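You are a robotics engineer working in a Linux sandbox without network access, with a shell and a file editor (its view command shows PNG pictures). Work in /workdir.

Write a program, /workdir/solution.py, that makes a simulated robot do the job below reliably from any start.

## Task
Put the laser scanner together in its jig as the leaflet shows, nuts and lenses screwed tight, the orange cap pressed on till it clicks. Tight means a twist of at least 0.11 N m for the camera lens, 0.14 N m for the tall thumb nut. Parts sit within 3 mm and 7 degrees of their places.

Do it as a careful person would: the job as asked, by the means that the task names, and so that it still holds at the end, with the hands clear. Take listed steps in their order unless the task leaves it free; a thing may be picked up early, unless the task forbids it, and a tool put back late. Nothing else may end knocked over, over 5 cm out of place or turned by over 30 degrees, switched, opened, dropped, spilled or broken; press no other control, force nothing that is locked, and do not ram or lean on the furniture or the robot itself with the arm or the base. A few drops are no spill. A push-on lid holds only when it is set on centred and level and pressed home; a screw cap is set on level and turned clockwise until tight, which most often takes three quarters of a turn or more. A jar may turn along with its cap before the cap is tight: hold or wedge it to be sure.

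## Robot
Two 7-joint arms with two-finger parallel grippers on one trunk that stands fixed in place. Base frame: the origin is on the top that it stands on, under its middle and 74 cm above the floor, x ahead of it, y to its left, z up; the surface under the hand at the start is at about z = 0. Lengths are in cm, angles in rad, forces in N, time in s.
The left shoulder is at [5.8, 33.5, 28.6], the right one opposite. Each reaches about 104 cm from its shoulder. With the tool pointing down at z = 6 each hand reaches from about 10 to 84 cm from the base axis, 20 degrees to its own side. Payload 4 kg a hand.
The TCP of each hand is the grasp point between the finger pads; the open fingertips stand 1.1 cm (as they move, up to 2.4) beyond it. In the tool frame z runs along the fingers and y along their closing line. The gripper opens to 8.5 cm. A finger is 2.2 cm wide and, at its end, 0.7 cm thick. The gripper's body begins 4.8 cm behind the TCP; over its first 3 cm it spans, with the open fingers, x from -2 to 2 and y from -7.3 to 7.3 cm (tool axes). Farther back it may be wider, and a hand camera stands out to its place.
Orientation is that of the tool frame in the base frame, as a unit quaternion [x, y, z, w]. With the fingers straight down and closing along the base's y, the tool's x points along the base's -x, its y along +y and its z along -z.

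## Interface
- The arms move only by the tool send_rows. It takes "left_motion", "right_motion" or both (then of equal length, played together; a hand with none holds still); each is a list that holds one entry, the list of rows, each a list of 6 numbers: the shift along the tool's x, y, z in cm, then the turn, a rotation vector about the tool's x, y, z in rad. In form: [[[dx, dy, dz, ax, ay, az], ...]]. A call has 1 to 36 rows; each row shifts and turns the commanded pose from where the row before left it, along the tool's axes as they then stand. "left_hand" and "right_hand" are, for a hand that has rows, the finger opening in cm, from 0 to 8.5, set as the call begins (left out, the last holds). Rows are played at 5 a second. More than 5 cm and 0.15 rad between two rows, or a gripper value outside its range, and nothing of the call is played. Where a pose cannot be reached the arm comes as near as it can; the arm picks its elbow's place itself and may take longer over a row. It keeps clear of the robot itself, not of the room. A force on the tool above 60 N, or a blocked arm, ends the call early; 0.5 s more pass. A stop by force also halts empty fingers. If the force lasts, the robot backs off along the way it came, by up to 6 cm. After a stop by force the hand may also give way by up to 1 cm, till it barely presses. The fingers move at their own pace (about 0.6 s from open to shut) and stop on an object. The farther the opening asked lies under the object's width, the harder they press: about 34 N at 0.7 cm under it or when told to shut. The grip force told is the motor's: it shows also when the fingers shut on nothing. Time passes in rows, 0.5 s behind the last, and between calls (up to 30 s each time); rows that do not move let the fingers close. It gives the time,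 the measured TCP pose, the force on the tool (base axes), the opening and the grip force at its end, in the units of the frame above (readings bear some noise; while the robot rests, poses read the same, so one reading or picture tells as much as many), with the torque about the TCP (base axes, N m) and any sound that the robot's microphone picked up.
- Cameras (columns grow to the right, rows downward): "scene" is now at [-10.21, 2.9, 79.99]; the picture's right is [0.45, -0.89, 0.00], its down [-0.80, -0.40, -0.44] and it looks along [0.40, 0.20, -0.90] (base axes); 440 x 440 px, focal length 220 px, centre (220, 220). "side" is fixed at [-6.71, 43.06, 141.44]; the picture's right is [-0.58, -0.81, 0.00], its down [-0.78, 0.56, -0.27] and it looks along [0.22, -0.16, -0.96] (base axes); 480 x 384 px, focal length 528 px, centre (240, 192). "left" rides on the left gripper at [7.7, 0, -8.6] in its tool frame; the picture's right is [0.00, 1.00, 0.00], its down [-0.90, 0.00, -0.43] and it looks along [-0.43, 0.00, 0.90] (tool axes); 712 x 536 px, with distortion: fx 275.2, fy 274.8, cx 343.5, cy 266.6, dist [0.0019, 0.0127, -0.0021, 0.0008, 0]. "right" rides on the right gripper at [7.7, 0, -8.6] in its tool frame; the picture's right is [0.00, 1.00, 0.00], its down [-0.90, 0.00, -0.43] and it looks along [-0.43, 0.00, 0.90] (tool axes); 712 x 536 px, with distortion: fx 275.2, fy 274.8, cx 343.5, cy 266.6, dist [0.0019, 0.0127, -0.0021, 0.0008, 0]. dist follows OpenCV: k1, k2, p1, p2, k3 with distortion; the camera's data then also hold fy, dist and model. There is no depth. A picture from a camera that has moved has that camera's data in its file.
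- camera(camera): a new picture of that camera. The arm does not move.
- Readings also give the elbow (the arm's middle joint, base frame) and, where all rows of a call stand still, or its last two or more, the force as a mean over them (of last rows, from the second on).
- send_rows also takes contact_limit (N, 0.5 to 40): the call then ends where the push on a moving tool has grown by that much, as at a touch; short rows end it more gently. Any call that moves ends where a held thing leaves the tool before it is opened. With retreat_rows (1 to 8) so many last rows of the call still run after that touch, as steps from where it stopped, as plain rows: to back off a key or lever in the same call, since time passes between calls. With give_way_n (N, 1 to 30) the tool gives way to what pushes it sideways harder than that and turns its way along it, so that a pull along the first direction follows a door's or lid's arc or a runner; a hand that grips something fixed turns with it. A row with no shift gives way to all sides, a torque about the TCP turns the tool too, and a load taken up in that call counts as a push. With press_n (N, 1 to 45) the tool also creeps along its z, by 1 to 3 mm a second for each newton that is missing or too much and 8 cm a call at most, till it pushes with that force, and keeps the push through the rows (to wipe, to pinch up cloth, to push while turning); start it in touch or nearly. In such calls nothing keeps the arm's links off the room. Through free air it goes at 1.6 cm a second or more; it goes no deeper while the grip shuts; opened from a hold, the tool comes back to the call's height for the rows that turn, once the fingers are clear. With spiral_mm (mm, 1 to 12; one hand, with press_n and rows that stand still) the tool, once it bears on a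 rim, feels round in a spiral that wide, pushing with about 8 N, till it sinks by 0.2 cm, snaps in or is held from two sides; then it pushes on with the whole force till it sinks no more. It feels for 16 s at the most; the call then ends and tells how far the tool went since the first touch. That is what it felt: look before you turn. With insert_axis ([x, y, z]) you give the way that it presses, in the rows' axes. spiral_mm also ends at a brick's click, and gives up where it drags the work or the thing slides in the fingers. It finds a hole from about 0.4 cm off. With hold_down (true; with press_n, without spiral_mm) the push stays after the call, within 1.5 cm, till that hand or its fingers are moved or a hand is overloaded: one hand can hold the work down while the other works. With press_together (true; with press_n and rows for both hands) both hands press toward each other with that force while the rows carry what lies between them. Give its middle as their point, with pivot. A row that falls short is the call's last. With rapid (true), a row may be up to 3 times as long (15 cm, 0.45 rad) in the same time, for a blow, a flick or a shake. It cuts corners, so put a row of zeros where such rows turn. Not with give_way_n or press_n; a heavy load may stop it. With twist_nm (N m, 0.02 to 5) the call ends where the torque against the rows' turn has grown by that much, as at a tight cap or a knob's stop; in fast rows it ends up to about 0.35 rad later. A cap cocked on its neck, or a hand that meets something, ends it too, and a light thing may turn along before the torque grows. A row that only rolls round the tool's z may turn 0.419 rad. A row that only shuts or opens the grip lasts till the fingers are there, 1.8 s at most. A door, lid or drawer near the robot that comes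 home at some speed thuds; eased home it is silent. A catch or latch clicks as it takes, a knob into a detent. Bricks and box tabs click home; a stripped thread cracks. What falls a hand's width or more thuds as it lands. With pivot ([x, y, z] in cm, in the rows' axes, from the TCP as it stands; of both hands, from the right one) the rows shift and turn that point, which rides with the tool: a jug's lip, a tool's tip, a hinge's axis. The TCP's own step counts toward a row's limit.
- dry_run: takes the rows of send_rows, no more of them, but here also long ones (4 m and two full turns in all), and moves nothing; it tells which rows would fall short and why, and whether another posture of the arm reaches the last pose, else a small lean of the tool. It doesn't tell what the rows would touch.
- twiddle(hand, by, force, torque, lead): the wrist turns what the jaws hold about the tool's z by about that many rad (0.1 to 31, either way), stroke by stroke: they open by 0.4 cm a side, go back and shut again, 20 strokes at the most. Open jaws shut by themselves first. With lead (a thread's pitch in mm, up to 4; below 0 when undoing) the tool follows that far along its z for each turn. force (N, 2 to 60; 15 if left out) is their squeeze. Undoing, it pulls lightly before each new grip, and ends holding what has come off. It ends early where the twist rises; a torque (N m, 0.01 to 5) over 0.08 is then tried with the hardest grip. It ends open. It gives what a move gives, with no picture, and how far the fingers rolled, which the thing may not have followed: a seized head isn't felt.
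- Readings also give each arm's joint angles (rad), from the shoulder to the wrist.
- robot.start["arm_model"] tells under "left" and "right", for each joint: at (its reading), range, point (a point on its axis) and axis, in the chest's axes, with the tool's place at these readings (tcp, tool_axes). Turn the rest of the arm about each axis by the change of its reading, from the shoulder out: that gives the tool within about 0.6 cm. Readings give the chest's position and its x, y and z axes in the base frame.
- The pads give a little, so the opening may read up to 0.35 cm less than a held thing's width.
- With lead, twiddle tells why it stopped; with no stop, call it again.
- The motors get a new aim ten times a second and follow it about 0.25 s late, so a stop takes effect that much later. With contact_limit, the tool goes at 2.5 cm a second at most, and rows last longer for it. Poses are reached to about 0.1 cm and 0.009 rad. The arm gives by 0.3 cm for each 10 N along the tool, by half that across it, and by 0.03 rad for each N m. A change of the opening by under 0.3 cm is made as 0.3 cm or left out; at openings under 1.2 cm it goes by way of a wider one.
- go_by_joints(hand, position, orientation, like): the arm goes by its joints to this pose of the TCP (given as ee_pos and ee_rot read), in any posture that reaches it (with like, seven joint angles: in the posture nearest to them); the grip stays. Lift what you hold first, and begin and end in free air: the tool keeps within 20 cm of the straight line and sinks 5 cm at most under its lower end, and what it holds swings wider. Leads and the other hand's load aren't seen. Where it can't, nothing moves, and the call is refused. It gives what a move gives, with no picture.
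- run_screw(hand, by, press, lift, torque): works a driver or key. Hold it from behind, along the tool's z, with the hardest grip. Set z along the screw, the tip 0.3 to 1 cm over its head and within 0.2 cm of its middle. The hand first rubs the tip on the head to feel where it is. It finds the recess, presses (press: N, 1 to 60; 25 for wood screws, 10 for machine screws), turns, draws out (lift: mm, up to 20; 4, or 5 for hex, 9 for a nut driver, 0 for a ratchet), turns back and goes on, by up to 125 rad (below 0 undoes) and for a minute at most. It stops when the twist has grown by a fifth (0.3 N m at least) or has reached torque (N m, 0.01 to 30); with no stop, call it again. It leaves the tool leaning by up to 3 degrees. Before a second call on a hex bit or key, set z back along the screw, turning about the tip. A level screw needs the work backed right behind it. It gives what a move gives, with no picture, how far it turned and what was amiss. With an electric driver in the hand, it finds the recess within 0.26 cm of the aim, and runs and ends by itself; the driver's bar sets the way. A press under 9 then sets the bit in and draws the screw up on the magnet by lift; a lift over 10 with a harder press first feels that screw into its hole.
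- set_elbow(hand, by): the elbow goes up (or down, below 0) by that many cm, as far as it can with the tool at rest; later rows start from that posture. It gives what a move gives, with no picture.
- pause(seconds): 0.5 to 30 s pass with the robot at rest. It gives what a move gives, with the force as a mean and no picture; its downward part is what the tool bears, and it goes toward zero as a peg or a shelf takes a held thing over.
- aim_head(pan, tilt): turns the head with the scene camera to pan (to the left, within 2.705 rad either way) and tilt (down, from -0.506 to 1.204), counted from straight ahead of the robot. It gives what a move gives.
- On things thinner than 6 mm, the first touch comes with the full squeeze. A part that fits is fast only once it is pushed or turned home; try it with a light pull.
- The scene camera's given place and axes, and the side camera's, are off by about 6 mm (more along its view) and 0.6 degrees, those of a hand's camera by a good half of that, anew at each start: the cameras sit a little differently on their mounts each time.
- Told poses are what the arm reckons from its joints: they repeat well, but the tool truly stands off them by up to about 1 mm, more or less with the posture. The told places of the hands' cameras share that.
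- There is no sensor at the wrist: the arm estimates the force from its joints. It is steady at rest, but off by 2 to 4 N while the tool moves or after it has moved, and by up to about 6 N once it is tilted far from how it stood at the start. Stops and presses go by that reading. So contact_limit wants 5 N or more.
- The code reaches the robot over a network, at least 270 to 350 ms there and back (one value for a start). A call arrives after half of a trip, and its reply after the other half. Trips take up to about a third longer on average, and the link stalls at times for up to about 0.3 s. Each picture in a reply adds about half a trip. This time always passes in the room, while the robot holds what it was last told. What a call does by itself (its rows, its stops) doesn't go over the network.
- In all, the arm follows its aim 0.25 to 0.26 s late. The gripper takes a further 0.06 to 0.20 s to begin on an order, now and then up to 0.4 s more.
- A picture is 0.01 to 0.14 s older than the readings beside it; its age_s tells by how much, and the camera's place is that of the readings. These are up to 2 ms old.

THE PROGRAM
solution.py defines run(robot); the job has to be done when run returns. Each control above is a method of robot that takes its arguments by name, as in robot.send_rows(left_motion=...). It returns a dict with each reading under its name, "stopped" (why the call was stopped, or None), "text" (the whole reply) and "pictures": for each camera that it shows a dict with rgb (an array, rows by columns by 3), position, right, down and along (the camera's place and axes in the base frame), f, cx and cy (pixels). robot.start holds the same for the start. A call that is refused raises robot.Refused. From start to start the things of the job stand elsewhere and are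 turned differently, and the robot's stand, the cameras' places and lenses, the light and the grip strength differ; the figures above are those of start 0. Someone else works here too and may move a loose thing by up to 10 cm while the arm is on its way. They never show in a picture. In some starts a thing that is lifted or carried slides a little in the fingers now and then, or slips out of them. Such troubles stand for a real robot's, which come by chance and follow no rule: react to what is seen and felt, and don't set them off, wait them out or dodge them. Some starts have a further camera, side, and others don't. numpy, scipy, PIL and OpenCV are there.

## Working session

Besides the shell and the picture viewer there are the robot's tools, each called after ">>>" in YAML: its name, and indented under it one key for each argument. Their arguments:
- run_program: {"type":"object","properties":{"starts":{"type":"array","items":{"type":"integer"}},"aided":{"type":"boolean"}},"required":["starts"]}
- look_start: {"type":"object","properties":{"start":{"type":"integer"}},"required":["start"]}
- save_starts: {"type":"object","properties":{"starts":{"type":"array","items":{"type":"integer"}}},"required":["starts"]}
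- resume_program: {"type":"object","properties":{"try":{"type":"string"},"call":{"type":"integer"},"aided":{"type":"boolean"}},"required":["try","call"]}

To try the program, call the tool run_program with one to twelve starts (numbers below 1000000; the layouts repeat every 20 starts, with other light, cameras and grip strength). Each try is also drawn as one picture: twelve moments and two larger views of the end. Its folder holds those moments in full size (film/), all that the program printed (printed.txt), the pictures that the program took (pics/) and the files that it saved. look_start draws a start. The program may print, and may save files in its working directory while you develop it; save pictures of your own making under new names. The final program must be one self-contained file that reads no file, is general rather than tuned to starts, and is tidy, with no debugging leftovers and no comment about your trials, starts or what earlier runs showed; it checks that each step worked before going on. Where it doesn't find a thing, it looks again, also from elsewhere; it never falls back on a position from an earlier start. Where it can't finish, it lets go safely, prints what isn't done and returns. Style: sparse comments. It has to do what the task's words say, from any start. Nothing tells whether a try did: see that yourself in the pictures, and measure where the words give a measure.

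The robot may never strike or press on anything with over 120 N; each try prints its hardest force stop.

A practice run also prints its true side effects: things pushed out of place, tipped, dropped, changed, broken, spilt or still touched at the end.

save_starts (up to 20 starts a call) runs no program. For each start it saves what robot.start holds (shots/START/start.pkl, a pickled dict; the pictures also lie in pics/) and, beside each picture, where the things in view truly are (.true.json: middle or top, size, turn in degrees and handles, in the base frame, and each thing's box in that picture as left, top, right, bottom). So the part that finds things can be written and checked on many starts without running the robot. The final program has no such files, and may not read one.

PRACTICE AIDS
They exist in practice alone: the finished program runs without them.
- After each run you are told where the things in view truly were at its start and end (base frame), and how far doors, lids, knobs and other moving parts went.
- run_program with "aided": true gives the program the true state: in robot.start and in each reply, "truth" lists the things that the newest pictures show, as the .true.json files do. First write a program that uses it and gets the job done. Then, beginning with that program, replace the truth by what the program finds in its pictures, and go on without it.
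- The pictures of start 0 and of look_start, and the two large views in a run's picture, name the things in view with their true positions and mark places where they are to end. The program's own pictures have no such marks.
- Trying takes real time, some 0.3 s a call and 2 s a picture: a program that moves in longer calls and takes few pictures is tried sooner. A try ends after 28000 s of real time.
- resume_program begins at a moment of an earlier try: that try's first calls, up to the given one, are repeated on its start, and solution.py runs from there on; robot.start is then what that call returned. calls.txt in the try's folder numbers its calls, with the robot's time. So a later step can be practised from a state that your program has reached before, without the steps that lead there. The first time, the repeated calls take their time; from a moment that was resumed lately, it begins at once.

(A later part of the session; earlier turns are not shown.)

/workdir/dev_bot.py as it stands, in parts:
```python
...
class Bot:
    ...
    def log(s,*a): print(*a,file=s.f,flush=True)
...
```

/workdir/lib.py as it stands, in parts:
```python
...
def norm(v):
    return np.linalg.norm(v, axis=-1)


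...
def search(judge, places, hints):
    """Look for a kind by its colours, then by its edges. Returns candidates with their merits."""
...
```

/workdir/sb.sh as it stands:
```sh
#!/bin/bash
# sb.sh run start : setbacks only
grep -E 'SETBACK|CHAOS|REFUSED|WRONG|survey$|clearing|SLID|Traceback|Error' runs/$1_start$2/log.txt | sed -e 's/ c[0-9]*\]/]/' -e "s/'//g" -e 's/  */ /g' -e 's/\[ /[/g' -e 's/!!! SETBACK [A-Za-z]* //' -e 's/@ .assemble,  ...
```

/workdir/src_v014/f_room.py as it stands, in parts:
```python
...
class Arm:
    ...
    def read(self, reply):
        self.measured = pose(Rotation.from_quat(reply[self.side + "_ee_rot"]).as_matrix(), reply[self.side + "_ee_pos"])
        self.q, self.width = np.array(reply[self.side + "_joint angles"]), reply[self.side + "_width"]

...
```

>>> run_program:
  starts: [122,1012,1040,1041,1042,1043,1044,1045,1046,1047]
  aided: true

```text
start 122: the program ran to its end; ended at 756 s after 290 calls; force stops 0; side effects: none; picture: runs/022_start122/film.png
truly, at the start (base frame, cm): assembly jig middle [28.1, 23.5, 1.2], turned -178.0 degrees; back shell middle [37.4, 48.8, 4.1], turned 85.0 degrees; flat battery middle [16.2, 49.1, 0.5], turned 83.0 degrees; circuit card middle [20.1, 43.5, 2.1], turned -96.0 degrees; front cover middle [29.1, 50.9, 1.9], turned 91.0 degrees; laser module middle [16.2, -8.4, 0.9], turned 91.0 degrees; camera module middle [45.4, -3.9, 2.6], turned 117.0 degrees; lamp ring middle [42.1, 6.0, 1.0], turned 176.0 degrees; camera module middle [33.4, -16.8, 2.9], turned 22.0 degrees; lamp ring middle [34.7, -5.4, 1.3], turned -1.0 degrees; camera lens middle [29.1, -10.7, 2.5], turned 176.0 degrees; tall thumb nut middle [28.5, -16.6, 2.0], turned -66.0 degrees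; camera lens middle [34.6, 1.6, 2.5], turned 100.0 degrees; tall thumb nut middle [24.3, -4.3, 2.0], turned -85.0 degrees; laser window cap middle [20.1, -3.5, 1.5], turned 110.0 degrees; laser scanner leaflet middle [56.4, 21.0, 13.3], turned -90.0 degrees
truly, at the end (base frame, cm): assembly jig middle [28.1, 23.5, 1.2], turned -178.0 degrees; back shell middle [28.8, 23.5, 4.0], turned -178.0 degrees; flat battery middle [16.2, 49.1, 0.5], turned 83.0 degrees; circuit card middle [22.3, 12.3, 0.2], turned 3.0 degrees; front cover middle [32.9, 72.4, 1.1], turned 15.0 degrees; laser module middle [16.2, -8.4, 0.9], turned 91.0 degrees; camera module middle [45.4, -3.9, 2.6], turned 117.0 degrees; lamp ring middle [42.1, 6.0, 1.0], turned 176.0 degrees; camera module middle [33.4, -16.8, 2.9], turned 22.0 degrees; lamp ring middle [34.7, -5.4, 1.3], turned -1.0 degrees; camera lens middle [29.1, -10.7, 2.5], turned 176.0 degrees; tall thumb nut middle [28.5, -16.6, 2.0], turned -66.0 degrees; camera lens middle [34.6, 1.6, 2.5], turned 100.0 degrees; tall thumb nut middle [24.3, -4.3, 2.0], turned -85.0 degrees; laser window cap middle [20.1, -3.5, 1.5], turned 110.0 degrees; casing parts board middle [30.6, 47.9, 0.8], turned -96.0 degrees
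Setback: the card slipped out.
Setback: the card is no longer there.
Setback: the fingers missed the card.
Setback: the card slipped out.
Setback: the cover slipped out.
Setback: the fingers missed the card.
Not done: card, battery, laser, camera, camera, cover, nut, nut, ring, ring, cap, lens, lens; DEV CAP the fingers missed the card.

start 1012: the program ran to its end; ended at 2269 s after 663 calls; force stops 0; side effects: none; picture: runs/022_start1012/film.png
truly, at the start (base frame, cm): assembly jig middle [29.4, 27.0, 1.2], turned 35.0 degrees; back shell middle [44.4, 60.2, 3.5], turned -89.0 degrees; flat battery middle [17.0, 64.2, 0.5], turned -91.0 degrees; front cover middle [30.6, 54.0, 1.9], turned -89.0 degrees; laser module middle [21.0, 12.1, 0.9], turned -1.0 degrees; camera module middle [36.4, -2.0, 2.9], turned 114.0 degrees; lamp ring middle [33.7, 7.9, 1.3], turned -48.0 degrees; camera module middle [27.7, 5.1, 2.9], turned -13.0 degrees; lamp ring middle [28.8, -13.7, 1.3], turned -180.0 degrees; camera lens middle [13.8, -11.0, 1.4], turned -92.0 degrees; tall thumb nut middle [28.9, -6.8, 2.0], turned -13.0 degrees; camera lens middle [40.4, -11.0, 2.5], turned -177.0 degrees; tall thumb nut middle [41.1, 14.4, 1.1], turned -70.0 degrees; laser window cap middle [19.9, -4.3, 1.5], turned 178.0 degrees; optics parts board middle [31.4, -2.0, 1.0], turned -90.0 degrees; laser scanner leaflet middle [58.1, 25.1, 13.3], turned -89.0 degrees
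truly, at the end (base frame, cm): assembly jig middle [29.4, 27.0, 1.2], turned 35.0 degrees; back shell middle [28.8, 26.6, 4.0], turned 35.0 degrees; flat battery middle [30.5, 25.5, 3.2], turned -145.0 degrees; front cover middle [29.3, 27.0, 4.0], turned -145.0 degrees; laser module middle [29.4, 27.0, 4.0], turned 108.0 degrees; camera module middle [23.5, 22.9, 4.0], turned 126.0 degrees; lamp ring middle [35.2, 31.2, 5.6], turned -55.0 degrees; camera module middle [35.3, 31.2, 4.0], turned 35.0 degrees; lamp ring middle [23.4, 22.9, 5.6], turned -168.0 degrees; camera lens middle [23.5, 22.9, 7.1], turned -168.0 degrees; tall thumb nut middle [26.8, 25.2, 6.2], turned 29.0 degrees; camera lens middle [35.3, 31.2, 7.1], turned -145.0 degrees; tall thumb nut middle [31.9, 28.8, 6.2], turned -60.0 degrees; laser window cap middle [29.4, 27.0, 5.9], turned -158.0 degrees; casing parts board middle [31.6, 54.0, 0.8], turned -89.0 degrees
Setback: the shell slipped out.

start 1040: the program ran to its end; ended at 2708 s after 730 calls; force stops 0; side effects: none; picture: runs/022_start1040/film.png
truly, at the start (base frame, cm): assembly jig middle [33.2, 23.1, 1.2], turned -22.0 degrees; back shell middle [42.9, 59.5, 4.1], turned -81.0 degrees; flat battery middle [25.1, 64.9, 2.1], turned 103.0 degrees; circuit card middle [25.6, 50.8, 2.1], turned -81.0 degrees; front cover middle [33.6, 57.7, 1.9], turned -81.0 degrees; laser module middle [30.7, 12.6, 0.9], turned -2.0 degrees; camera module middle [47.2, 9.3, 2.9], turned -153.0 degrees; lamp ring middle [50.0, -9.9, 1.1], turned -108.0 degrees; camera module middle [31.9, -17.4, 1.5], turned -66.0 degrees; lamp ring middle [24.6, -15.0, 1.0], turned -168.0 degrees; camera lens middle [25.0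, 9.1, 2.5], turned -143.0 degrees; tall thumb nut middle [17.7, -3.9, 1.2], turned -13.0 degrees; camera lens middle [40.0, 9.2, 2.5], turned 3.0 degrees; tall thumb nut middle [41.6, -1.2, 2.0], turned -176.0 degrees; laser window cap middle [32.6, -8.3, 1.5], turned -23.0 degrees; casing parts board middle [34.6, 57.9, 0.8], turned -81.0 degrees
truly, at the end (base frame, cm): assembly jig middle [33.2, 23.1, 1.2], turned -22.0 degrees; back shell middle [32.6, 23.4, 4.0], turned -22.0 degrees; flat battery middle [32.5, 21.4, 3.2], turned 158.0 degrees; circuit card middle [33.9, 24.9, 3.2], turned 158.0 degrees; front cover middle [33.2, 23.1, 4.0], turned 158.0 degrees; laser module middle [33.2, 23.1, 4.0], turned 25.0 degrees; camera module middle [39.9, 20.4, 4.0], turned -113.0 degrees; lamp ring middle [39.9, 20.4, 5.6], turned -114.0 degrees; camera module middle [26.5, 25.8, 4.0], turned -23.0 degrees; lamp ring middle [26.5, 25.8, 5.6], turned -81.0 degrees; camera lens middle [26.5, 25.8, 7.1], turned -53.0 degrees; tall thumb nut middle [36.1, 21.9, 6.2], turned 107.0 degrees; camera lens middle [39.9, 20.4, 7.1], turned 14.0 degrees; tall thumb nut middle [30.3, 24.3, 6.2], turned -109.0 degrees; laser window cap middle [33.2, 23.1, 5.9], turned 1.0 degrees; casing parts board middle [34.6, 57.9, 0.8], turned -81.0 degrees
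Setback: the battery slipped out.
Setback: the battery slipped out.
Setback: the nut doesn't draw tight.

start 1041: the program ran to its end; ended at 1222 s after 474 calls; force stops 0; side effects: none; picture: runs/022_start1041/film.png
truly, at the start (base frame, cm): assembly jig middle [24.9, 24.4, 1.2], turned 6.0 degrees; back shell middle [36.0, 58.1, 4.0], turned -98.0 degrees; flat battery middle [11.7, 57.1, 0.5], turned -93.0 degrees; circuit card middle [16.4, 48.5, 2.1], turned -90.0 degrees; front cover middle [25.4, 54.0, 1.9], turned -90.0 degrees; laser module middle [28.2, 3.2, 2.9], turned -75.0 degrees; camera module middle [38.1, 6.4, 2.9], turned 161.0 degrees; lamp ring middle [13.8, 10.6, 1.0], turned 11.0 degrees; camera module middle [37.4, -15.6, 2.5], turned -115.0 degrees; lamp ring middle [29.9, -14.9, 1.0], turned -23.0 degrees; camera lens middle [19.7, 9.8, 2.5], turned -111.0 degrees; tall thumb nut middle [22.0, 2.8, 2.0], turned -79.0 degrees; camera lens middle [14.5, -1.1, 2.5], turned -135.0 degrees; tall thumb nut middle [20.0, -9.0, 2.0], turned 162.0 degrees; laser window cap middle [28.8, -4.1, 1.5], turned 125.0 degrees; optics parts board middle [26.4, -2.0, 1.0], turned -90.0 degrees
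truly, at the end (base frame, cm): assembly jig middle [24.9, 24.4, 1.2], turned 6.0 degrees; back shell middle [24.2, 24.3, 4.0], turned 6.0 degrees; flat battery middle [25.1, 22.5, 3.2], turned 6.0 degrees; circuit card middle [24.7, 26.2, 3.2], turned -173.0 degrees; front cover middle [25.4, 54.0, 1.9], turned -90.0 degrees; laser module middle [24.9, 24.4, 4.0], turned -94.0 degrees; camera module middle [32.1, 25.2, 4.0], turned -174.0 degrees; lamp ring middle [13.8, 10.6, 1.0], turned 11.0 degrees; camera module middle [58.5, 6.2, 1.8], turned -56.0 degrees; lamp ring middle [29.9, -14.9, 1.0], turned -23.0 degrees; camera lens middle [19.7, 9.8, 2.5], turned -111.0 degrees; tall thumb nut middle [22.0, 2.8, 2.0], turned -79.0 degrees; camera lens middle [14.5, -1.1, 2.5], turned -135.0 degrees; tall thumb nut middle [20.0, -9.0, 2.0], turned 162.0 degrees; laser window cap middle [28.8, -4.1, 1.5], turned 125.0 degrees; casing parts board middle [26.4, 54.0, 0.8], turned -90.0 degrees
Setback: the battery slipped out.
Setback: the camera slipped out.
Setback: no camera is to be found.
Not done: camera, cover, nut, nut, ring, ring, cap, lens, lens; DEV too many surveys.

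start 1042: the program ran to its end; ended at 2426 s after 595 calls; force stops 0; side effects: none; picture: runs/022_start1042/film.png
truly, at the start (base frame, cm): assembly jig middle [28.1, 23.5, 1.2], turned -178.0 degrees; back shell middle [37.4, 48.8, 4.1], turned 85.0 degrees; flat battery middle [16.2, 49.1, 0.5], turned 83.0 degrees; circuit card middle [20.1, 43.5, 2.1], turned -96.0 degrees; front cover middle [29.1, 50.9, 1.9], turned 91.0 degrees; laser module middle [16.2, -8.4, 0.9], turned 91.0 degrees; camera module middle [45.4, -3.9, 2.6], turned 117.0 degrees; lamp ring middle [42.1, 6.0, 1.0], turned 176.0 degrees; camera module middle [33.4, -16.8, 2.9], turned 22.0 degrees; lamp ring middle [34.7, -5.4, 1.3], turned -1.0 degrees; camera lens middle [29.1, -10.7, 2.5], turned 176.0 degrees; tall thumb nut middle [28.5, -16.6, 2.0], turned -66.0 degrees; camera lens middle [34.6, 1.6, 2.5], turned 100.0 degrees; tall thumb nut middle [24.3, -4.3, 2.0], turned -85.0 degrees; laser window cap middle [20.1, -3.5, 1.5], turned 110.0 degrees; optics parts board middle [31.4, -7.0, 1.0], turned -90.0 degrees
truly, at the end (base frame, cm): assembly jig middle [28.1, 23.5, 1.2], turned -178.0 degrees; back shell middle [28.8, 23.6, 4.0], turned -178.0 degrees; flat battery middle [28.0, 25.4, 3.2], turned -178.0 degrees; circuit card middle [28.2, 21.7, 3.2], turned -178.0 degrees; front cover middle [28.1, 23.5, 4.0], turned 1.0 degrees; laser module middle [28.1, 23.5, 4.0], turned 174.0 degrees; camera module middle [20.9, 23.3, 4.0], turned -87.0 degrees; lamp ring middle [20.9, 23.3, 5.6], turned 108.0 degrees; camera module middle [35.3, 23.7, 4.0], turned 91.0 degrees; lamp ring middle [35.3, 23.7, 5.6], turned -7.0 degrees; camera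 lens middle [35.3, 23.7, 7.1], turned 164.0 degrees; tall thumb nut middle [25.0, 23.5, 6.2], turned -31.0 degrees; camera lens middle [20.9, 23.3, 7.1], turned 96.0 degrees; tall thumb nut middle [31.2, 23.6, 6.2], turned -119.0 degrees; laser window cap middle [28.1, 23.5, 5.9], turned 75.0 degrees; casing parts board middle [30.6, 47.9, 0.8], turned -96.0 degrees
Setback: the nut doesn't draw tight.

start 1043: the program ran to its end; ended at 2121 s after 740 calls; force stops 0; side effects: none; picture: runs/022_start1043/film.png
truly, at the start (base frame, cm): assembly jig middle [29.9, 6.3, 1.2], turned -75.0 degrees; back shell middle [43.7, 41.6, 3.9], turned -102.0 degrees; flat battery middle [26.2, 46.6, 2.1], turned -99.0 degrees; circuit card middle [24.4, 35.3, 2.1], turned -99.0 degrees; front cover middle [31.7, 44.3, 1.9], turned 78.0 degrees; laser module middle [35.7, -28.3, 2.9], turned -79.0 degrees; camera module middle [47.7, -18.6, 2.9], turned 94.0 degrees; lamp ring middle [34.2, -17.0, 1.3], turned -107.0 degrees; camera module middle [50.8, -33.5, 2.5], turned -114.0 degrees; lamp ring middle [37.3, -34.5, 1.1], turned 92.0 degrees; camera lens middle [34.6, -23.1, 2.5], turned -174.0 degrees; tall thumb nut middle [40.7, -15.5, 2.0], turned 65.0 degrees; camera lens middle [21.1, -37.3, 1.4], turned 144.0 degrees; tall thumb nut middle [48.1, -25.0, 2.0], turned -138.0 degrees; laser window cap middle [25.8, -23.4, 1.5], turned 14.0 degrees; laser scanner leaflet middle [63.0, 1.6, 13.3], turned -90.0 degrees
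truly, at the end (base frame, cm): assembly jig middle [29.9, 6.3, 1.2], turned -75.0 degrees; back shell middle [29.7, 7.0, 4.0], turned -75.0 degrees; circuit card middle [31.7, 6.8, 3.2], turned -75.0 degrees; front cover middle [29.9, 6.3, 4.0], turned -75.0 degrees; laser module middle [29.9, 6.4, 4.0], turned -72.0 degrees; camera module middle [31.7, -0.6, 4.0], turned -164.0 degrees; lamp ring middle [31.8, -0.6, 5.6], turned -81.0 degrees; camera module middle [28.0, 13.3, 4.0], turned 15.0 degrees; lamp ring middle [28.1, 13.3, 5.6], turned -64.0 degrees; camera lens middle [73.4, -27.4, 1.4], turned 16.0 degrees; tall thumb nut middle [30.7, 3.3, 6.2], turned 56.0 degrees; camera lens middle [31.7, -0.6, 7.1], turned 97.0 degrees; tall thumb nut middle [29.1, 9.3, 6.2], turned -67.0 degrees; laser window cap middle [29.9, 6.4, 5.9], turned 41.0 degrees; casing parts board middle [35.1, 39.1, 0.8], turned -99.0 degrees
Setback: the lens doesn't draw tight.
Setback: the lens slipped out.
Setback: no lens is to be found.
Not done: lens; DEV too many surveys.

start 1044: the program ran to its end; ended at 1939 s after 649 calls; force stops 0; side effects: none; picture: runs/022_start1044/film.png
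truly, at the start (base frame, cm): assembly jig middle [30.9, 21.0, 1.2], turned -90.0 degrees; back shell middle [40.3, 56.3, 4.0], turned -104.0 degrees; flat battery middle [21.5, 60.6, 2.1], turned -98.0 degrees; front cover middle [27.1, 58.5, 1.9], turned 79.0 degrees; laser module middle [23.2, -10.6, 2.9], turned 42.0 degrees; camera module middle [37.4, 4.2, 2.9], turned -15.0 degrees; lamp ring middle [33.4, -19.7, 1.1], turned -91.0 degrees; camera module middle [46.0, -17.8, 2.4], turned 93.0 degrees; lamp ring middle [17.4, -5.3, 1.0], turned -175.0 degrees; camera lens middle [32.7, -10.8, 2.5], turned 133.0 degrees; tall thumb nut middle [23.2, 5.9, 1.2], turned -10.0 degrees; camera lens middle [28.0, -22.6, 1.4], turned -2.0 degrees; tall thumb nut middle [38.4, -15.8, 2.0], turned 63.0 degrees; laser window cap middle [45.9, -9.6, 1.0], turned -81.0 degrees; optics parts board middle [31.4, -7.0, 1.0], turned -90.0 degrees; casing parts board middle [30.6, 53.3, 0.8], turned -98.0 degrees
truly, at the end (base frame, cm): assembly jig middle [30.9, 21.0, 1.2], turned -90.0 degrees; back shell middle [30.9, 21.7, 4.0], turned -90.0 degrees; flat battery middle [29.1, 21.0, 3.2], turned 90.0 degrees; front cover middle [30.9, 21.0, 4.0], turned -90.0 degrees; laser module middle [30.9, 21.0, 4.0], turned 53.0 degrees; camera module middle [30.9, 28.2, 4.0], turned 1.0 degrees; lamp ring middle [30.9, 13.8, 5.6], turned -45.0 degrees; camera module middle [30.9, 13.8, 4.0], turned -179.0 degrees; lamp ring middle [30.9, 28.2, 5.6], turned 135.0 degrees; camera lens middle [30.9, 13.8, 7.1], turned 96.0 degrees; tall thumb nut middle [30.9, 17.9, 6.2], turned 108.0 degrees; camera lens middle [30.9, 28.2, 7.1], turned -12.0 degrees; tall thumb nut middle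 [30.9, 24.1, 6.2], turned 67.0 degrees; laser window cap middle [30.9, 21.0, 5.9], turned -74.0 degrees; casing parts board middle [30.6, 53.3, 0.8], turned -98.0 degrees
Setback: the nut doesn't draw tight.

start 1045: the program ran to its end; ended at 1932 s after 573 calls; force stops 0; side effects: none; picture: runs/022_start1045/film.png
truly, at the start (base frame, cm): assembly jig middle [35.5, 22.2, 1.2], turned -105.0 degrees; back shell middle [39.3, 52.3, 3.9], turned 98.0 degrees; flat battery middle [24.1, 59.8, 2.1], turned -71.0 degrees; circuit card middle [21.4, 43.5, 2.1], turned -90.0 degrees; front cover middle [30.4, 49.0, 1.9], turned -90.0 degrees; laser module middle [38.0, -18.8, 2.9], turned 32.0 degrees; camera module middle [27.7, -13.1, 2.9], turned 109.0 degrees; lamp ring middle [33.4, 0.5, 1.3], turned -90.0 degrees; camera module middle [45.4, -9.7, 2.6], turned 120.0 degrees; lamp ring middle [18.0, 0.2, 1.1], turned 29.0 degrees; camera lens middle [39.8, -0.8, 2.5], turned 30.0 degrees; tall thumb nut middle [21.2, -10.5, 2.0], turned 171.0 degrees; camera lens middle [45.5, -23.5, 1.4], turned -159.0 degrees; tall thumb nut middle [33.2, -17.8, 2.0], turned 47.0 degrees; laser window cap middle [27.9, 0.6, 1.5], turned -69.0 degrees; laser scanner leaflet middle [56.7, 17.2, 13.3], turned -90.0 degrees
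truly, at the end (base frame, cm): assembly jig middle [35.5, 22.2, 1.2], turned -105.0 degrees; back shell middle [35.7, 22.9, 4.0], turned -106.0 degrees; flat battery middle [33.7, 22.8, 3.2], turned -106.0 degrees; circuit card middle [37.3, 21.7, 3.2], turned 75.0 degrees; front cover middle [35.5, 22.3, 4.0], turned -106.0 degrees; laser module middle [35.5, 22.2, 4.0], turned -14.0 degrees; camera module middle [33.6, 15.3, 4.0], turned 76.0 degrees; lamp ring middle [33.6, 15.3, 5.6], turned -146.0 degrees; camera module middle [37.4, 29.2, 4.0], turned -14.0 degrees; lamp ring middle [37.4, 29.2, 5.6], turned 117.0 degrees; camera lens middle [33.6, 15.3, 7.1], turned 78.0 degrees; tall thumb nut middle [36.3, 25.2, 6.2], turned -101.0 degrees; camera lens middle [37.4, 29.2, 7.1], turned 73.0 degrees; tall thumb nut middle [34.7, 19.3, 6.2], turned 42.0 degrees; laser window cap middle [35.5, 22.2, 5.9], turned -94.0 degrees; casing parts board middle [31.4, 49.0, 0.8], turned -90.0 degrees
Setback: the shell slipped out.
Setback: the lens slipped out.

start 1046: the program ran to its end; ended at 1799 s after 565 calls; force stops 0; side effects: none; picture: runs/022_start1046/film.png
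truly, at the start (base frame, cm): assembly jig middle [34.4, 2.6, 1.2], turned -24.0 degrees; back shell middle [47.1, 44.2, 3.9], turned 71.0 degrees; flat battery middle [20.2, 45.1, 0.5], turned -110.0 degrees; circuit card middle [23.3, 34.9, 2.1], turned -104.0 degrees; front cover middle [31.2, 38.3, 1.9], turned -90.0 degrees; laser module middle [45.2, -33.6, 2.9], turned -60.0 degrees; camera module middle [24.4, -27.9, 2.9], turned 146.0 degrees; lamp ring middle [38.4, -14.5, 1.3], turned -90.0 degrees; camera module middle [50.7, -30.8, 2.5], turned -75.0 degrees; lamp ring middle [34.7, -31.1, 1.3], turned 113.0 degrees; camera lens middle [18.8, -10.9, 1.4], turned 89.0 degrees; tall thumb nut middle [27.2, -40.9, 1.1], turned -141.0 degrees; camera lens middle [27.4, -19.1, 2.5], turned -39.0 degrees; tall thumb nut middle [34.3, -23.2, 2.0], turned 44.0 degrees; laser window cap middle [47.9, -21.1, 1.5], turned -168.0 degrees; laser scanner leaflet middle [62.1, 3.9, 13.3], turned -90.0 degrees
truly, at the end (base frame, cm): assembly jig middle [34.4, 2.6, 1.2], turned -24.0 degrees; back shell middle [33.7, 2.9, 4.0], turned -25.0 degrees; flat battery middle [33.6, 1.0, 3.2], turned -25.0 degrees; circuit card middle [35.1, 4.3, 3.2], turned 155.0 degrees; front cover middle [34.4, 2.6, 4.0], turned 155.0 degrees; laser module middle [34.4, 2.6, 4.0], turned -46.0 degrees; camera module middle [27.8, 5.6, 4.0], turned 157.0 degrees; lamp ring middle [41.0, -0.3, 5.6], turned -83.0 degrees; camera module middle [40.9, -0.4, 4.0], turned -114.0 degrees; lamp ring middle [27.9, 5.6, 5.6], turned 142.0 degrees; camera lens middle [27.8, 5.6, 7.1], turned 22.0 degrees; tall thumb nut middle [31.6, 3.9, 6.2], turned -142.0 degrees; camera lens middle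 [40.9, -0.4, 7.1], turned 12.0 degrees; tall thumb nut middle [37.2, 1.3, 6.2], turned 53.0 degrees; laser window cap middle [34.4, 2.6, 5.9], turned -49.0 degrees; casing parts board middle [34.4, 38.0, 0.8], turned -104.0 degrees

start 1047: the program ran to its end; ended at 1782 s after 555 calls; force stops 0; side effects: none; picture: runs/022_start1047/film.png
truly, at the start (base frame, cm): assembly jig middle [23.4, 17.3, 1.2], turned -166.0 degrees; back shell middle [35.2, 59.8, 3.7], turned -70.0 degrees; flat battery middle [12.3, 59.3, 1.8], turned 32.0 degrees; circuit card middle [16.4, 43.5, 2.1], turned -90.0 degrees; front cover middle [23.7, 55.8, 1.9], turned 91.0 degrees; laser module middle [27.8, 1.3, 2.9], turned -8.0 degrees; camera module middle [14.9, -5.3, 2.9], turned -80.0 degrees; lamp ring middle [34.6, -1.2, 1.3], turned -114.0 degrees; camera module middle [41.0, -17.8, 2.5], turned 80.0 degrees; lamp ring middle [21.7, -19.3, 1.1], turned 44.0 degrees; camera lens middle [14.4, 3.9, 2.5], turned 154.0 degrees; tall thumb nut middle [31.1, 6.0, 1.2], turned -159.0 degrees; camera lens middle [22.5, -12.2, 2.5], turned 21.0 degrees; tall thumb nut middle [28.0, -5.4, 2.0], turned -129.0 degrees; laser window cap middle [14.4, -15.3, 1.5], turned -91.0 degrees; laser scanner leaflet middle [52.7, 24.2, 13.3], turned -92.0 degrees
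truly, at the end (base frame, cm): assembly jig middle [23.3, 17.2, 1.2], turned -166.0 degrees; back shell middle [24.0, 17.4, 4.0], turned -167.0 degrees; flat battery middle [22.9, 19.1, 3.2], turned 13.0 degrees; circuit card middle [23.8, 15.5, 3.2], turned -167.0 degrees; front cover middle [23.3, 17.3, 4.0], turned 13.0 degrees; laser module middle [23.4, 17.3, 4.0], turned -47.0 degrees; camera module middle [16.4, 15.6, 4.0], turned -167.0 degrees; lamp ring middle [16.3, 15.6, 5.6], turned -129.0 degrees; camera module middle [30.4, 18.9, 4.0], turned 104.0 degrees; lamp ring middle [30.3, 18.9, 5.6], turned 149.0 degrees; camera lens middle [16.4, 15.6, 7.1], turned 142.0 degrees; tall thumb nut middle [20.3, 16.5, 6.2], turned -179.0 degrees; camera lens middle [30.4, 18.9, 7.1], turned 24.0 degrees; tall thumb nut middle [26.4, 18.0, 6.2], turned -127.0 degrees; laser window cap middle [23.4, 17.3, 5.9], turned -121.0 degrees; casing parts board middle [26.4, 49.0, 0.8], turned -90.0 degrees
Setback: the shell slipped out.
Setback: the fingers missed the cap.
```

```bash
cd /workdir; for s in 1041 1043 122; do ./sb.sh 022 $s; echo; done; grep -h "room" runs/022_start104[13]/log.txt | cut -c1-150; grep -h -B12 "SETBACK Slip the camera" runs/022_start1041/log.txt | cut -c1-220 | sed -e "s/'//g" -e 's/  */ /g';  grep -h -B12 "SETBACK Slip the lens" runs/022_start1043/log.txt | cut -c1-220 | sed -e "s/'//g" -e 's/  */ /g'
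```

```text
[124 t310] the battery slipped out @ carry, set_down, travel, fly, swing, call]
[246 t576] the camera slipped out @ carry, insert, hover, travel, fly, swing, call]
[292 t668] survey
[322 t765] survey
[351 t838] survey
[378 t925] survey
[406 t1018] survey
[434 t1102] no camera is to be found @ carry, locate]
[434 t1102] survey

[503 t1429] the lens doesnt draw tight @ carry, screw]
[558 t1640] REFUSED go_by_joints it found no way there; nothing moved
[560 t1644] the lens slipped out @ carry, set_down, travel, fly, swing, swing, call]
[574 t1676] survey
[602 t1746] survey
[630 t1808] survey
[657 t1884] survey
[684 t1967] survey
[711 t2036] no lens is to be found @ carry, locate]
[711 t2036] survey

[98 t258] CHAOS drop card early [21.15 41.96 5.88]
[100 t261] the card slipped out @ carry, insert, hover, travel, fly, _swing, _drop]
[119 t300] the card is no longer there @ carry, pick]
[134 t340] the fingers missed the card @ carry, pick]
[134 t340] survey
[172 t450] the card slipped out @ carry, set_down, travel, fly, _swing, swing, call]
[185 t482] clearing cover left w5.8 play 0.8 cost 1.4 lean 7 hold [0. -0. 1.45] table [32.43 69. 2.54] lean 8
[194 t501] the cover slipped out @ carry, set_down, travel, fly, _swing, swing, call]
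[207 t531] survey
[236 t624] clearing cover left w5.8 play 0.8 cost 1.4 lean 8 hold [0. -0. 1.45] table [33.1 72.32 2.54] lean 8
[287 t746] the fingers missed the card @ carry, pick]

[4 t4 c3]   room 65 -42 96 [43.5 29.   0. ] None
[28 t62 c4]   room 65 -42 96 [43.5 25.   0. ] [52.6, 25.8, 13.3]
[4 t4 c3]   room 74 -62 73 [53.5  2.   0. ] [63.0, 1.6, 13.3]
[28 t60 c4]   room 75 -62 73 [54.5  1.   0. ] [63.0, 1.6, 13.3]
[232 t551 c69] . send_rows left {contact_limit: 20} p [43.67 -6.99 12. ] F [-0.6 0.4 1.6] w 8.51 g 0.0 
[237 t557 c73] find [camera, lens, nut] pics [60, 61, 62]
[237 t557 c73] 0.54 camera [ 37.22 -15.49 2.38] tilt 30 | true tilt 32 err [-0.18 0.11 -0.12] dyaw 0.3
[237 t557 c73] plan left w3.0 play 1.4 cost 1.9 lean 30 hold [-0. -0. 1.57] seat
[237 t557 c73] pick
[238 t562 c73] . send_rows left {left_hand: 4.4} p [ 39.19 -19.69 11. ] F [ 0.2 -0.5 0.4] w 4.39 g 0.1 
[240 t565 c73] fit pick 0.57 pics [63] moved [ 0.04 -0.02 -0.04] 2.5deg camera [ 37.26 -15.51 2.51] tilt 33 | true tilt 32 err [-0.14 0.09 0.01] dyaw 0.0
[241 t567 c73] . send_rows left {contact_limit: 20} p [ 35.97 -18.33 7.18] F [-1. 1.5 0.6] w 4.39 g 0.2 
[242 t570 c73] . send_rows left {contact_limit: 8} p [ 36.82 -16.41 3.93] F [ 1. 0.5 -0.1] w 4.39 g 0.0 
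[243 t572 c73] . send_rows left {left_hand: 0.0} p [ 36.83 -16.43 3.8 ] F [-0.2 -0.3 -0.7] w 2.99 g 20.9 
[244 t573 c73] insert
[246 t576 c73] . go_by_joints left {} p [43.84 -3.39 13.42] F [3.7 2. 1.8] w 0.0 g 16.8 STOP stopped (left hand): the held thing left the tool; the commanded pose is now the measured one stopped (left hand): the hel
[246 t576 c73] !!! SETBACK Slip the camera slipped out @ [assemble, advance, carry, insert, hover, travel, fly, swing, call]
[549 t1622 c99] find [lens] pics [124, 125, 126]
[549 t1622 c99] 0.43 lens [ 43.65 -25.1 2.15] tilt 90 | true tilt 90 err [ 0.75 -0.1 -0.05]
[549 t1622 c99] plan left w2.8 play 1.4 cost 3.3 lean 45 hold [-0.57 -0. 2.7 ] table [43.5 6.22 3.96] lean 45
[549 t1622 c99] pick
[550 t1625 c99] . send_rows left {left_hand: 4.199999999999999} p [ 45.06 -25.84 11.5 ] F [ 0.1 -1. 2.1] w 4.16 g 0.1 
[552 t1631 c99] fit pick 0.58 pics [127] moved [ 0.08 -0.07 -0.05] 0.8deg lens [ 43.73 -25.17 2.11] tilt 91 | true tilt 90 err [ 0.83 -0.17 -0.09]
[553 t1634 c99] . send_rows left {contact_limit: 20} p [ 38.64 -24.13 6.4 ] F [-1.6 0.3 3.3] w 4.16 g 0.0 
[554 t1636 c99] . send_rows left {contact_limit: 8} p [ 41.38 -24.74 3.56] F [-1.2 -0.6 3. ] w 4.16 g 0.1 
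[555 t1638 c99] . send_rows left {left_hand: 0.0} p [ 41.39 -24.73 3.56] F [-1.3 -0.5 3. ] w 2.75 g 30.6 
[556 t1639 c99] set_down
[558 t1640 c99] REFUSED go_by_joints it found no way there; nothing moved
[560 t1644 c99] . go_by_joints left {} p [ 49.93 -19.31 10.5 ] F [-1.9 -0.3 1.4] w 0.0 g 22.7 STOP stopped (left hand): the held thing left the tool; the commanded pose is now the measured one stopped (left hand): 
[560 t1644 c99] !!! SETBACK Slip the lens slipped out @ [assemble, advance, carry, set_down, travel, fly, swing, swing, call]
```

```bash
cd /workdir; sed -n 108,330p src/g_plan.py
```

```text
        return next(other for other in self.arms if other is not arm)

    def clearance(self, arm, q, tools, hand, obstacles):
        """How far postures, with the hand's balls, keep from the room, the table, the pillars and the obstacles."""
        points = np.concatenate([limbs(arm.side, q), apply(tools, hand[:, :3])], 1)
        count = points.shape[1] - len(hand)
        distance = np.minimum(self.room.distance(points), to_segment(points, PILLARS[self.other(arm).side]) - 5)
        distance[:, 6:] = np.minimum(distance[:, 6:], to_segment(points[:, 6:], PILLARS[arm.side]) - 6)
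        distance[:, :count] = np.minimum(distance[:, :count], points[:, :count, 2] - 3)
        for *centre, radius in obstacles:
            distance = np.minimum(distance, norm(points - centre) - radius - 2)
        return (distance - np.r_[np.full(count, 4.8), hand[:, 3]]).min(1)

    def postures(self, arm, tools, width, obstacles=None):
        """For each row of tool poses the best postures of one swivel, and their cost, which soars after two failures there."""
        if obstacles is None:
            obstacles = self.other(arm).balls(self.other(arm).parking)
        best, cost = np.zeros(tools.shape[:2] + (7,)), np.full(len(tools), np.inf)
        for swivel in (0, 0.35, -0.35, 0.7, -0.7):
            index = np.flatnonzero(cost > 0.6 + abs(swivel))
            q = inverse(arm.side, tools[index], swivel)
            good = (slack(q) > 0).all(1) & (np.ptp(q, axis=1).max(-1) < 1.5)
            index, q = index[good], q[good]
            if len(index):
                free = self.clearance(arm, q.reshape(-1, 7), tools[index].reshape(-1, 4, 4), hand_balls(width), obstacles).reshape(len(q), -1)
                new = (1.2 * abs(swivel) + 2 * np.maximum(0.3 - slack(q), 0) + 0.05 * q[..., 6] ** 2 + 0.25 * np.maximum(5 - free, 0)
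                       + 3 * np.maximum(0.3 - np.abs(q[..., 5]), 0) * np.abs(q[..., 4]) + np.where(free > 0.8, 0, np.inf)).max(1)
                better = new < cost[index]
                best[index[better]], cost[index[better]] = q[better], new[better]
        failures = sum(((distance < 2) & (angle < 0.2)).any(1) for distance, angle in (gap(tools, tool) for tool in arm.failed))
        return best, cost + SHUNNED * np.maximum(failures - 1, 0)

    def accesses(self, arm, tools, width):
        """Postures and costs for tool poses that are also to be left backwards and upwards."""
        q, cost = self.postures(arm, np.stack([tools, tools @ shift(z=-STANDOFF), raised(tools, STANDOFF / 2),
                                               raised(tools, STANDOFF + 1)], 1), width)
        return q[:, 0], cost

    def route(self, arm, goal):
        """Up (aslant if need be), over by the joints, and down. Returns the stances from the first top to the last."""
        relief, obstacles, hand = Relief(self.things()), self.other(arm).balls(), hand_balls(arm.width)
        points = np.concatenate(hand_points(round(arm.width, 1)))[::3]
        if arm.held:
            load = apply(arm.held.T, arm.held.kind.hull)
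            points, hand = np.r_[points, load], np.r_[hand, column(load[::8], 0.5)]

        def margins(q, tools):
            return self.clearance(arm, q, tools, hand, obstacles), relief.over(spread(tools, points), 1.6).min(-1), slack(q)

        nodes, lifts, heights = [], [], np.arange(0, 25, 1.5)
        for tool, posture in Stance(arm.pose, arm.q), goal:
            for slope in SLOPES:
                tools = shift(*np.outer(slope, heights)) @ tool
                q = np.r_[[posture], follow(arm.side, posture, tools[1:])]
                room, over, ease = margins(q, tools)
                near = relief.over(spread(tools, points), 0.4).min(-1)
                free = (room > min(0.5, room[0] - 0.2)) & (ease > min(-0.04, ease[0] - 0.02)) & (near >= min(0.3, near[0]))
                index = np.flatnonzero(np.cumprod(free) * (over > 2.3))[::2]
                if len(index):
                    break
            nodes += map(Stance, tools[index], q[index])
            lifts.append(heights[index])
        starts, ends = np.arange(len(lifts[0])), len(lifts[0]) + np.arange(len(lifts[1]))
        verdicts = {}
        for scatter in (0, 0.25, 0.5, 0.9) if len(starts) and len(ends) else ():
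            if scatter:
                a, b = (np.array([nodes[i].q for i in RNG.choice(group, 300)]) for group in (starts, ends))
                q = a + (b - a) * RNG.uniform(-0.5, 1.5, (300, 1)).clip(0, 1) + RNG.normal(0, scatter, (300, 7)) * [1, 0.5, 1, 1, 1, 1, 1]
                tools = forward(arm.side, q)[7]
                room, over, ease = margins(q, tools)
                good = (room > 2.5) & (over > 3) & (ease > 0.05) & (tools[:, 2, 2] < -0.3)
                nodes += list(map(Stance, tools[good], q[good]))[:50]
            q = np.array([node.q for node in nodes])
            graph = np.zeros((len(q) + 2,) * 2)
            graph[2:, 2:] = 1 + 3 * np.abs(q[:, None] - q).max(-1) + norm(q[:, None] - q)
            graph[0, 2 + starts], graph[2 + ends, 1] = 0.1 + 0.15 * lifts[0], 0.1 + 0.15 * lifts[1]
            for _ in range(120):
                for (i, j), free in verdicts.items():
                    graph[2 + i, 2 + j] *= free
                before, way = dijkstra(graph, indices=0, return_predecessors=True)[1], []
                while before[way[0] + 2 if way else 1] > 0:
                    way.insert(0, before[way[0] + 2 if way else 1] - 2)
                for i, j in set(zip(way, way[1:])) - set(verdicts):
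                    path = np.linspace(q[i], q[j], 4 + int(15 * np.abs(q[j] - q[i]).max()))
                    room, over, _ = margins(path, forward(arm.side, path)[7])
                    verdicts[i, j] = over.min() > 2 and room.min() > min(2, room[0] - 0.2, room[-1] - 0.2)
                if not way:
                    break
                if all(verdicts[leg] for leg in zip(way, way[1:])):
                    legs = np.concatenate([np.linspace(q[i], q[j], int(np.abs(q[j] - q[i])[:6].max() / 1.2) + 2)[1:]
                                           for i, j in zip(way, way[1:])])[:-1]
                    return [nodes[way[0]], *map(Stance, forward(arm.side, legs)[7], legs), nodes[way[-1]]]
        raise Setback(f"there is no free way for the {arm.side} arm")

    def parking(self, arm):
        """A stance at the arm's own side of the table."""
        x, y, z, yaw = grid([14, 22, 30, 36], np.arange(36, 70, 4), [22, 28], PI + np.arange(-3, 4) * 0.5)
        tools = flat(x, y * SIDES[arm.side], z, yaw) @ DOWN
        q, cost = self.postures(arm, tools[:, None], 8.5, [])
        best = (cost - 0.06 * np.minimum(y, 56) + 0.01 * x).argmin()
        return Stance(tools[best], q[best, 0])

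    def vantage(self, arm, aim, eyes, yaw=None):
        """The cost and the stances of one tool orientation that put the camera at these places around the aim."""
        yaws, pitch, roll, scale = grid(np.arange(16) * PI / 8, [0, 0.3, -0.3, 0.55, -0.55], [0, 0.3, -0.3, 0.55, -0.55], [1, 1.3])
        R = (turn("z", yaws) @ DOWN @ turn("y", pitch) @ turn("x", roll))[:, None, :3, :3]
        offsets = scale[:, None, None] * np.multiply(eyes, [1, 1, -1]) - MOUNT[:3, 3]
        tools = pose(R, aim + (R @ offsets[..., None])[..., 0])
        q, cost = self.postures(arm, tools, 8.5)
        over = Relief(self.things()).over(spread(tools.reshape(-1, 4, 4), np.concatenate(hand_points(8.5))[::4]), 1.6)
        cost[(over.reshape(len(R), -1).min(1) < 2.5) | (tools[..., 2, 3].min(1) < 8.5)] = np.inf
        cost += 0.25 * np.abs(q[:, 0] - arm.q).max(1) + 1.5 * np.hypot(pitch, roll) + 4 * (scale - 1) + RNG.uniform(0, 0.15, len(R))
        best = (cost + (0 if yaw is None else 2 * np.abs(wrap(yaws - yaw)))).argmin()
        return cost[best], list(map(Stance, tools[best], q[best]))

    def reaches(self, arms, grip, holds, frames, opening, relief):
        """For each arm the costs and postures of the holds (rows) on a thing in each of the frames (columns)."""
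        tools = frames @ holds[:, None]
        fingers = finger_cost(tools.reshape(-1, 4, 4), grip.width, opening, relief).reshape(tools.shape[:2])
        leans = np.unique(holds[:, :3, 2].round(3) + 0, axis=0, return_inverse=True)[1].ravel()
        rows, columns = np.nonzero(np.isfinite(fingers))
        _, sample, group = np.unique(leans[rows] * len(frames) + columns, return_index=True, return_inverse=True)
        for arm in arms:
            q, cost = np.zeros(fingers.shape + (7,)), fingers.copy()
            postures, strain = self.accesses(arm, tools[rows[sample], columns[sample]], opening)
            q[rows, columns] = postures[group]
            cost[rows, columns] += (strain + RNG.uniform(0, 0.1, len(strain)))[group]
            yield cost, Stance(tools, q)

    def seatings(self, kind, seat):
        """For each grip and arm the holds with which the kind can be put in its seat, and their costs."""
        relief, found = Relief(self.fixed + self.placed), []
        for grip in (grip for grip in GRIPS if grip.kind is kind):
            fit = np.abs(grip.lean) < (0.95 if grip.width > 7.5 else 0.55)
            if kind.name in (*THREADS, "cap"):
                fit = (grip.lean == 0) & (grip.across == 0) & (grip.tips > (THREADS[kind.name].tips if kind.name in THREADS else 0.4))
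            holds, cost = grip.tools[fit], (grip.cost + 2 * np.abs(grip.lean) + 0.5 * np.abs(grip.across) + 1.5 * (grip.width > 6))[fit]
            frames = seat @ grip.turns[grip.turns[:, 2, 2] > 0][::1 if kind.spin else 2]
            for arm, (strain, _) in zip(self.arms, self.reaches(self.arms, grip, holds, frames, grip.width + RELEASE, relief)):
                total = cost + strain.min(1)
                if np.isfinite(total).any():
                    found.append((grip, [arm], holds[np.isfinite(total)], total[np.isfinite(total)]))
        return found

    def picks(self, thing, grip, arms, holds, costs, play, relief):
        """For each arm and lean the best move that picks the thing up with one of the holds."""
        frames, moves = thing.T @ grip.turns, {}
        if not thing.kind.spin:
            frames = thing.T @ turn("z", np.arctan2(thing.T[2, 1], thing.T[2, 0])) @ grip.turns
            frames = frames[np.abs(frames[:, 2, 1]) < 0.3]
        for arm, (strain, picks) in zip(arms, self.reaches(arms, grip, holds, frames, grip.width + play, relief)):
            total = costs[:, None] + strain + tilt_of(picks.tool @ DOWN) ** 2 + np.abs(frames[:, 2, 1])
            total += 3 * (frames[:, :3, 2] @ thing.T[:3, 2] < 0) + 0.3 * arm.is_parked
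            for row in np.argsort(total.min(1))[:np.isfinite(total).any(1).sum()]:
                best = row, total[row].argmin()
                moves.setdefault((arm, *holds[row, :3, 2].round(3)),
                                 Move(total[best], arm, grip, holds[row], Stance(picks.tool[best], picks.q[best]), play, None))
        return list(moves.values())

    def spot(self, arm, grip, hold, face, start, relief, takers):
        """The cost and stance of the best place in the open to set a thing down, within the takers' reach."""
        room, count = self.room, 2500
        goals = flat(RNG.uniform(10, room.far - 20, count), RNG.uniform(room.right + 9, room.left - 12, count), 0,
                     RNG.uniform(-PI, PI, count)) @ face
        hull = spread(goals, grip.kind.hull[::3]) * [1, 1, 0]
        crowding = sum(relief.over(hull, margin).min(-1) < -0.05 for margin in (1.6, 3.0, 5.0))
        ranges = [norm((goals[:, :3, 3] - shoulder(taker.side))[:, :2]) for taker in takers]
        cost = (0.7 * crowding + 0.015 * norm(goals[:, :3, 3] - start) + 0.15 * np.abs(np.clip(goals[:, 0, 3], 24, room.far - 32) - goals[:, 0, 3])
                + 0.15 * np.maximum(np.abs(np.array(ranges) - 52) - 10, 0).min(0))
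        index = np.argsort(cost)
        index = index[((crowding < 3) & room.is_bare(hull).all(-1))[index]][:250]
        tools = raised(goals[index] @ hold, grip.overhang((face @ hold)[None])[0])
        q, strain = self.accesses(arm, tools, grip.width + 1.4)
        cost = cost[index] + strain + finger_cost(tools, grip.width, grip.width + 1.4, relief)
        if not np.isfinite(cost).any():
            return np.inf, None
        return cost.min(), Stance(tools[cost.argmin()], q[cost.argmin()])

    def detours(self, thing, relief, play, takers, worst):
        """Moves that set the thing down in the open, on a face of that rank or better."""
        moves = []
        for grip in (grip for grip in GRIPS if grip.kind is thing.kind):
            for face, holds, costs in grip.rests:
                if rank(face) <= min(worst, rank(thing.T)):
                    moves += [(move, face) for move in self.picks(thing, grip, self.arms, holds, costs, play, relief)]
        for move, face in sorted(moves, key=lambda pair: pair[0].cost)[:6]:
            _, stance = self.spot(move.arm, move.grip, move.hold, face, thing.place, relief, takers)
            if stance:
                yield move._replace(outcome=stance)

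    def plan(self, thing, seat):
        """The first move on the way to the seat: straight there, or by way of the table."""
        relief, seatings = Relief(self.things(thing)), self.seatings(thing.kind, seat)
        takers = [arms[0] for _, arms, _, _ in seatings]

        def first(thing, stops, play):
            if not stops:
                moves = [move for way in seatings for move in self.picks(thing, *way, play, relief)]
                return min(moves, key=lambda move: move.cost, default=None)
            for move in self.detours(thing, relief, play, takers, stops - 1):
                then = first(Thing(thing.kind, FLAT.rested(thing.kind, (move.outcome.tool @ inv(move.hold))[None])[0]), stops - 1, 1.4)
                if then:
                    return move._replace(cost=max(move.cost, then.cost))

        moves = []
        for stops, play in ((0, 1.4), (0, 0.8), (1, 1.4), (1, 0.8), (2, 1.4), (2, 0.8), (3, 0.8)) if seatings else ():
            moves += filter(None, [first(thing, stops, play)])
            if moves and moves[-1].cost < SHUNNED:
                break
        return min(moves, key=lambda move: move.cost // SHUNNED, default=None)

    def clearing(self, thing):
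        """A neighbour that may be in the thing's way, and a move that takes it into the open."""
        gaps = {other: separation(thing, other) for other in self.loose if other is not thing}
        for other in sorted((other for other in gaps if gaps[other] < 4), key=gaps.get):
            for move in self.detours(other, Relief(self.things(other)), 0.8, self.arms, 2):
                return other, move
        raise Setback(f"the {thing.kind.name} can't be got at")
```

```bash
cd /workdir; cat > t64.py <<'E'
import glob,re,numpy as np
def vec(s): return np.array([float(x) for x in s.split()])
for f in sorted(glob.glob('runs/0*_start*/log.txt')):
    L=open(f).read().split('\n')
    for i,l in enumerate(L):
        m=re.search(r'SETBACK Slip the (\w+) slipped',l)
        if not m or '_drop' in l: continue
        n=m[1]; prev=[x for x in L[max(0,i-3):i] if ' . ' in x]
        if not prev: continue
        pm=re.search(r' p \[([^\]]+)\]',prev[-1]); p=vec(pm[1]); ctl=prev[-1].split(' . ')[1].split()[0]
        t=float(re.search(r' t(\d+)',l)[1])
        j=max(k for k in range(i) if re.search(r"hand': 0.0",L[k])); p0=vec(re.search(r' p \[([^\]]+)\]',L[j])[1]); t0=float(re.search(r' t(\d+)',L[j])[1])
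        q=None
        for x in L[i:]:
            fm=re.search(r'\d\.\d\d '+n+r' \[([^\]]+)\] tilt (\d+)',x)
            if fm and 'fit' not in x: q=vec(fm[1]); tilt=fm[2]; break
        print(f[5:-8].replace('_start',' '),n,ctl[:4],'from',p0[:2].round(),'at',p.round(),'found',None if q is None else (q[:2].round(),round(np.linalg.norm((q-p)[:2])),tilt))
E
python t64.py | sed -e 's/array//' -e 's/  */ /g' -e 's/\. /  /g; s/\.\]/]/g; s/\.,/,/g'
```

```text
014 1 battery go_b from [24  79] at [32  71  9] found (([31, 70]), 1, '86')
014 5 shell send from [26  73] at [26  73  4] found (([26, 73]), 0, '0')
015 13 shell go_b from [34  33] at [26  2  8] found (([27, 2]), 1, '10')
015 13 card go_b from [16  29] at [28  15  11] found (([29, 12]), 3, '90')
015 14 shell go_b from [44  35] at [43  28  7] found (([44, 33]), 5, '0')
015 14 shell go_b from [44  33] at [41  24  7] found (([42, 29]), 5, '4')
015 14 cover go_b from [32  46] at [37  32  10] found (([36, 34]), 3, '8')
015 16 shell send from [32  12] at [32  12  9] found (([32, 12]), 0, '2')
015 16 battery go_b from [15  46] at [19  50  8] found (([17, 48]), 3, '87')
015 16 battery send from [39  62] at [34  65  13] found (([34, 65]), 0, '97')
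015 16 battery go_b from [36  65] at [36  65  7] found (([40, 67]), 5, '91')
015 16 camera send from [37  63] at [37  63  13] found (([36, 52]), 11, '115')
015 16 camera go_b from [39  63] at [34  70  9] found (([53, 72]), 19, '90')
015 16 camera go_b from [53  72] at [47  71  6] found None
015 8 card send from [25  52] at [25  52  7] found (([24, 52]), 0, '18')
015 8 cover go_b from [34  57] at [36  40  11] found (([37, 44]), 5, '7')
017 103 card send from [43  63] at [43  62  3] found (([39, 63]), 3, '90')
017 103 card go_b from [40  58] at [47  21  15] found (([49, 19]), 2, '90')
017 103 battery go_b from [26  47] at [26  46  8] found (([25, 47]), 1, '84')
017 104 nut go_b from [23  6] at [40  52  9] found (([39, 52]), 1, '90')
017 104 cap go_b from [ 49  -12] at [48  -4  15] found (([47, 7]), 11, '90')
017 106 nut send from [42  12] at [42  12  10] found (([42, 9]), 3, '180')
018 200 camera send from [ 29  -27] at [ 29  -27  10] found (([ 29, -26]), 1, '0')
018 207 lens go_b from [21  28] at [25  28  7] found (([21, 30]), 4, '180')
018 209 camera send from [ 43  -29] at [ 43  -29  10] found (([ 43, -29]), 1, '0')
018 212 card send from [22  48] at [22  48  7] found (([21, 48]), 0, '17')
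018 212 battery go_b from [24  80] at [33  28  14] found (([34, 29]), 1, '90')
018 214 nut go_b from [46  -4] at [46  -2  6] found (([46, -4]), 2, '90')
018 217 card send from [27  16] at [27  16  3] found (([27, 14]), 2, '90')
020 1010 battery send from [17  35] at [17  35  4] found (([16, 35]), 1, '90')
020 1010 camera send from [25  -6] at [24  -6  13] found (([30, -4]), 6, '90')
020 1015 camera send from [ 42  -16] at [ 42  -16  9] found (([ 42, -16]), 0, '0')
020 1015 nut go_b from [ 53  -20] at [ 52  -15  9] found (([53, -8]), 6, '90')
020 1017 shell go_b from [43  33] at [28  7  8] found (([30, 8]), 3, '4')
021 122 battery go_b from [26  71] at [33  62  11] found (([34, 65]), 4, '90')
021 122 battery send from [36  66] at [36  66  4] found (([34, 65]), 2, '90')
021 126 battery send from [40  60] at [40  60  4] found (([41, 60]), 1, '91')
021 126 battery go_b from [40  60] at [34  62  24] found (([52, 63]), 18, '61')
021 126 cap go_b from [ 48  -21] at [ 47  -19  9] found (([ 47, -20]), 1, '0')
021 130 shell go_b from [43  38] at [43  38  10] found (([45, 37]), 2, '19')
021 130 battery go_b from [17  35] at [43  29  8] found (([48, 29]), 5, '92')
021 130 battery send from [43  54] at [44  54  10] found (([44, 56]), 3, '90')
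021 130 lens send from [36  -8] at [36  -8  13] found (([40, -6]), 4, '90')
021 134 card go_b from [29  29] at [30  30  18] found (([18, 26]), 12, '75')
021 134 camera send from [ 42  -26] at [ 42  -26  17] found (([ 42, -26]), 1, '44')
022 1012 shell send from [45  59] at [45  59  5] found (([41, 59]), 3, '4')
022 1040 battery send from [25  65] at [25  65  11] found (([25, 65]), 0, '0')
022 1040 battery go_b from [25  65] at [32  58  12] found (([32, 59]), 1, '91')
022 1041 battery go_b from [11  57] at [14  81  7] found (([10, 84]), 5, '90')
022 1041 camera go_b from [ 37  -16] at [44  -3  13] found (([32, 25]), 31, '2')
022 1043 lens go_b from [ 41  -25] at [ 50  -19  10] found (([28, 13]), 39, '3')
022 1045 shell send from [39  53] at [36  22  9] found (([36, 22]), 0, '0')
022 1045 lens go_b from [ 46  -25] at [ 46  -25  6] found (([ 41, -21]), 7, '88')
022 1047 shell go_b from [35  59] at [25  18  8] found (([28, 20]), 3, '5')
022 122 card go_b from [22  41] at [32  54  8] found (([37, 55]), 5, '117')
022 122 cover go_b from [29  51] at [29  51  7] found (([29, 51]), 0, '0')
```

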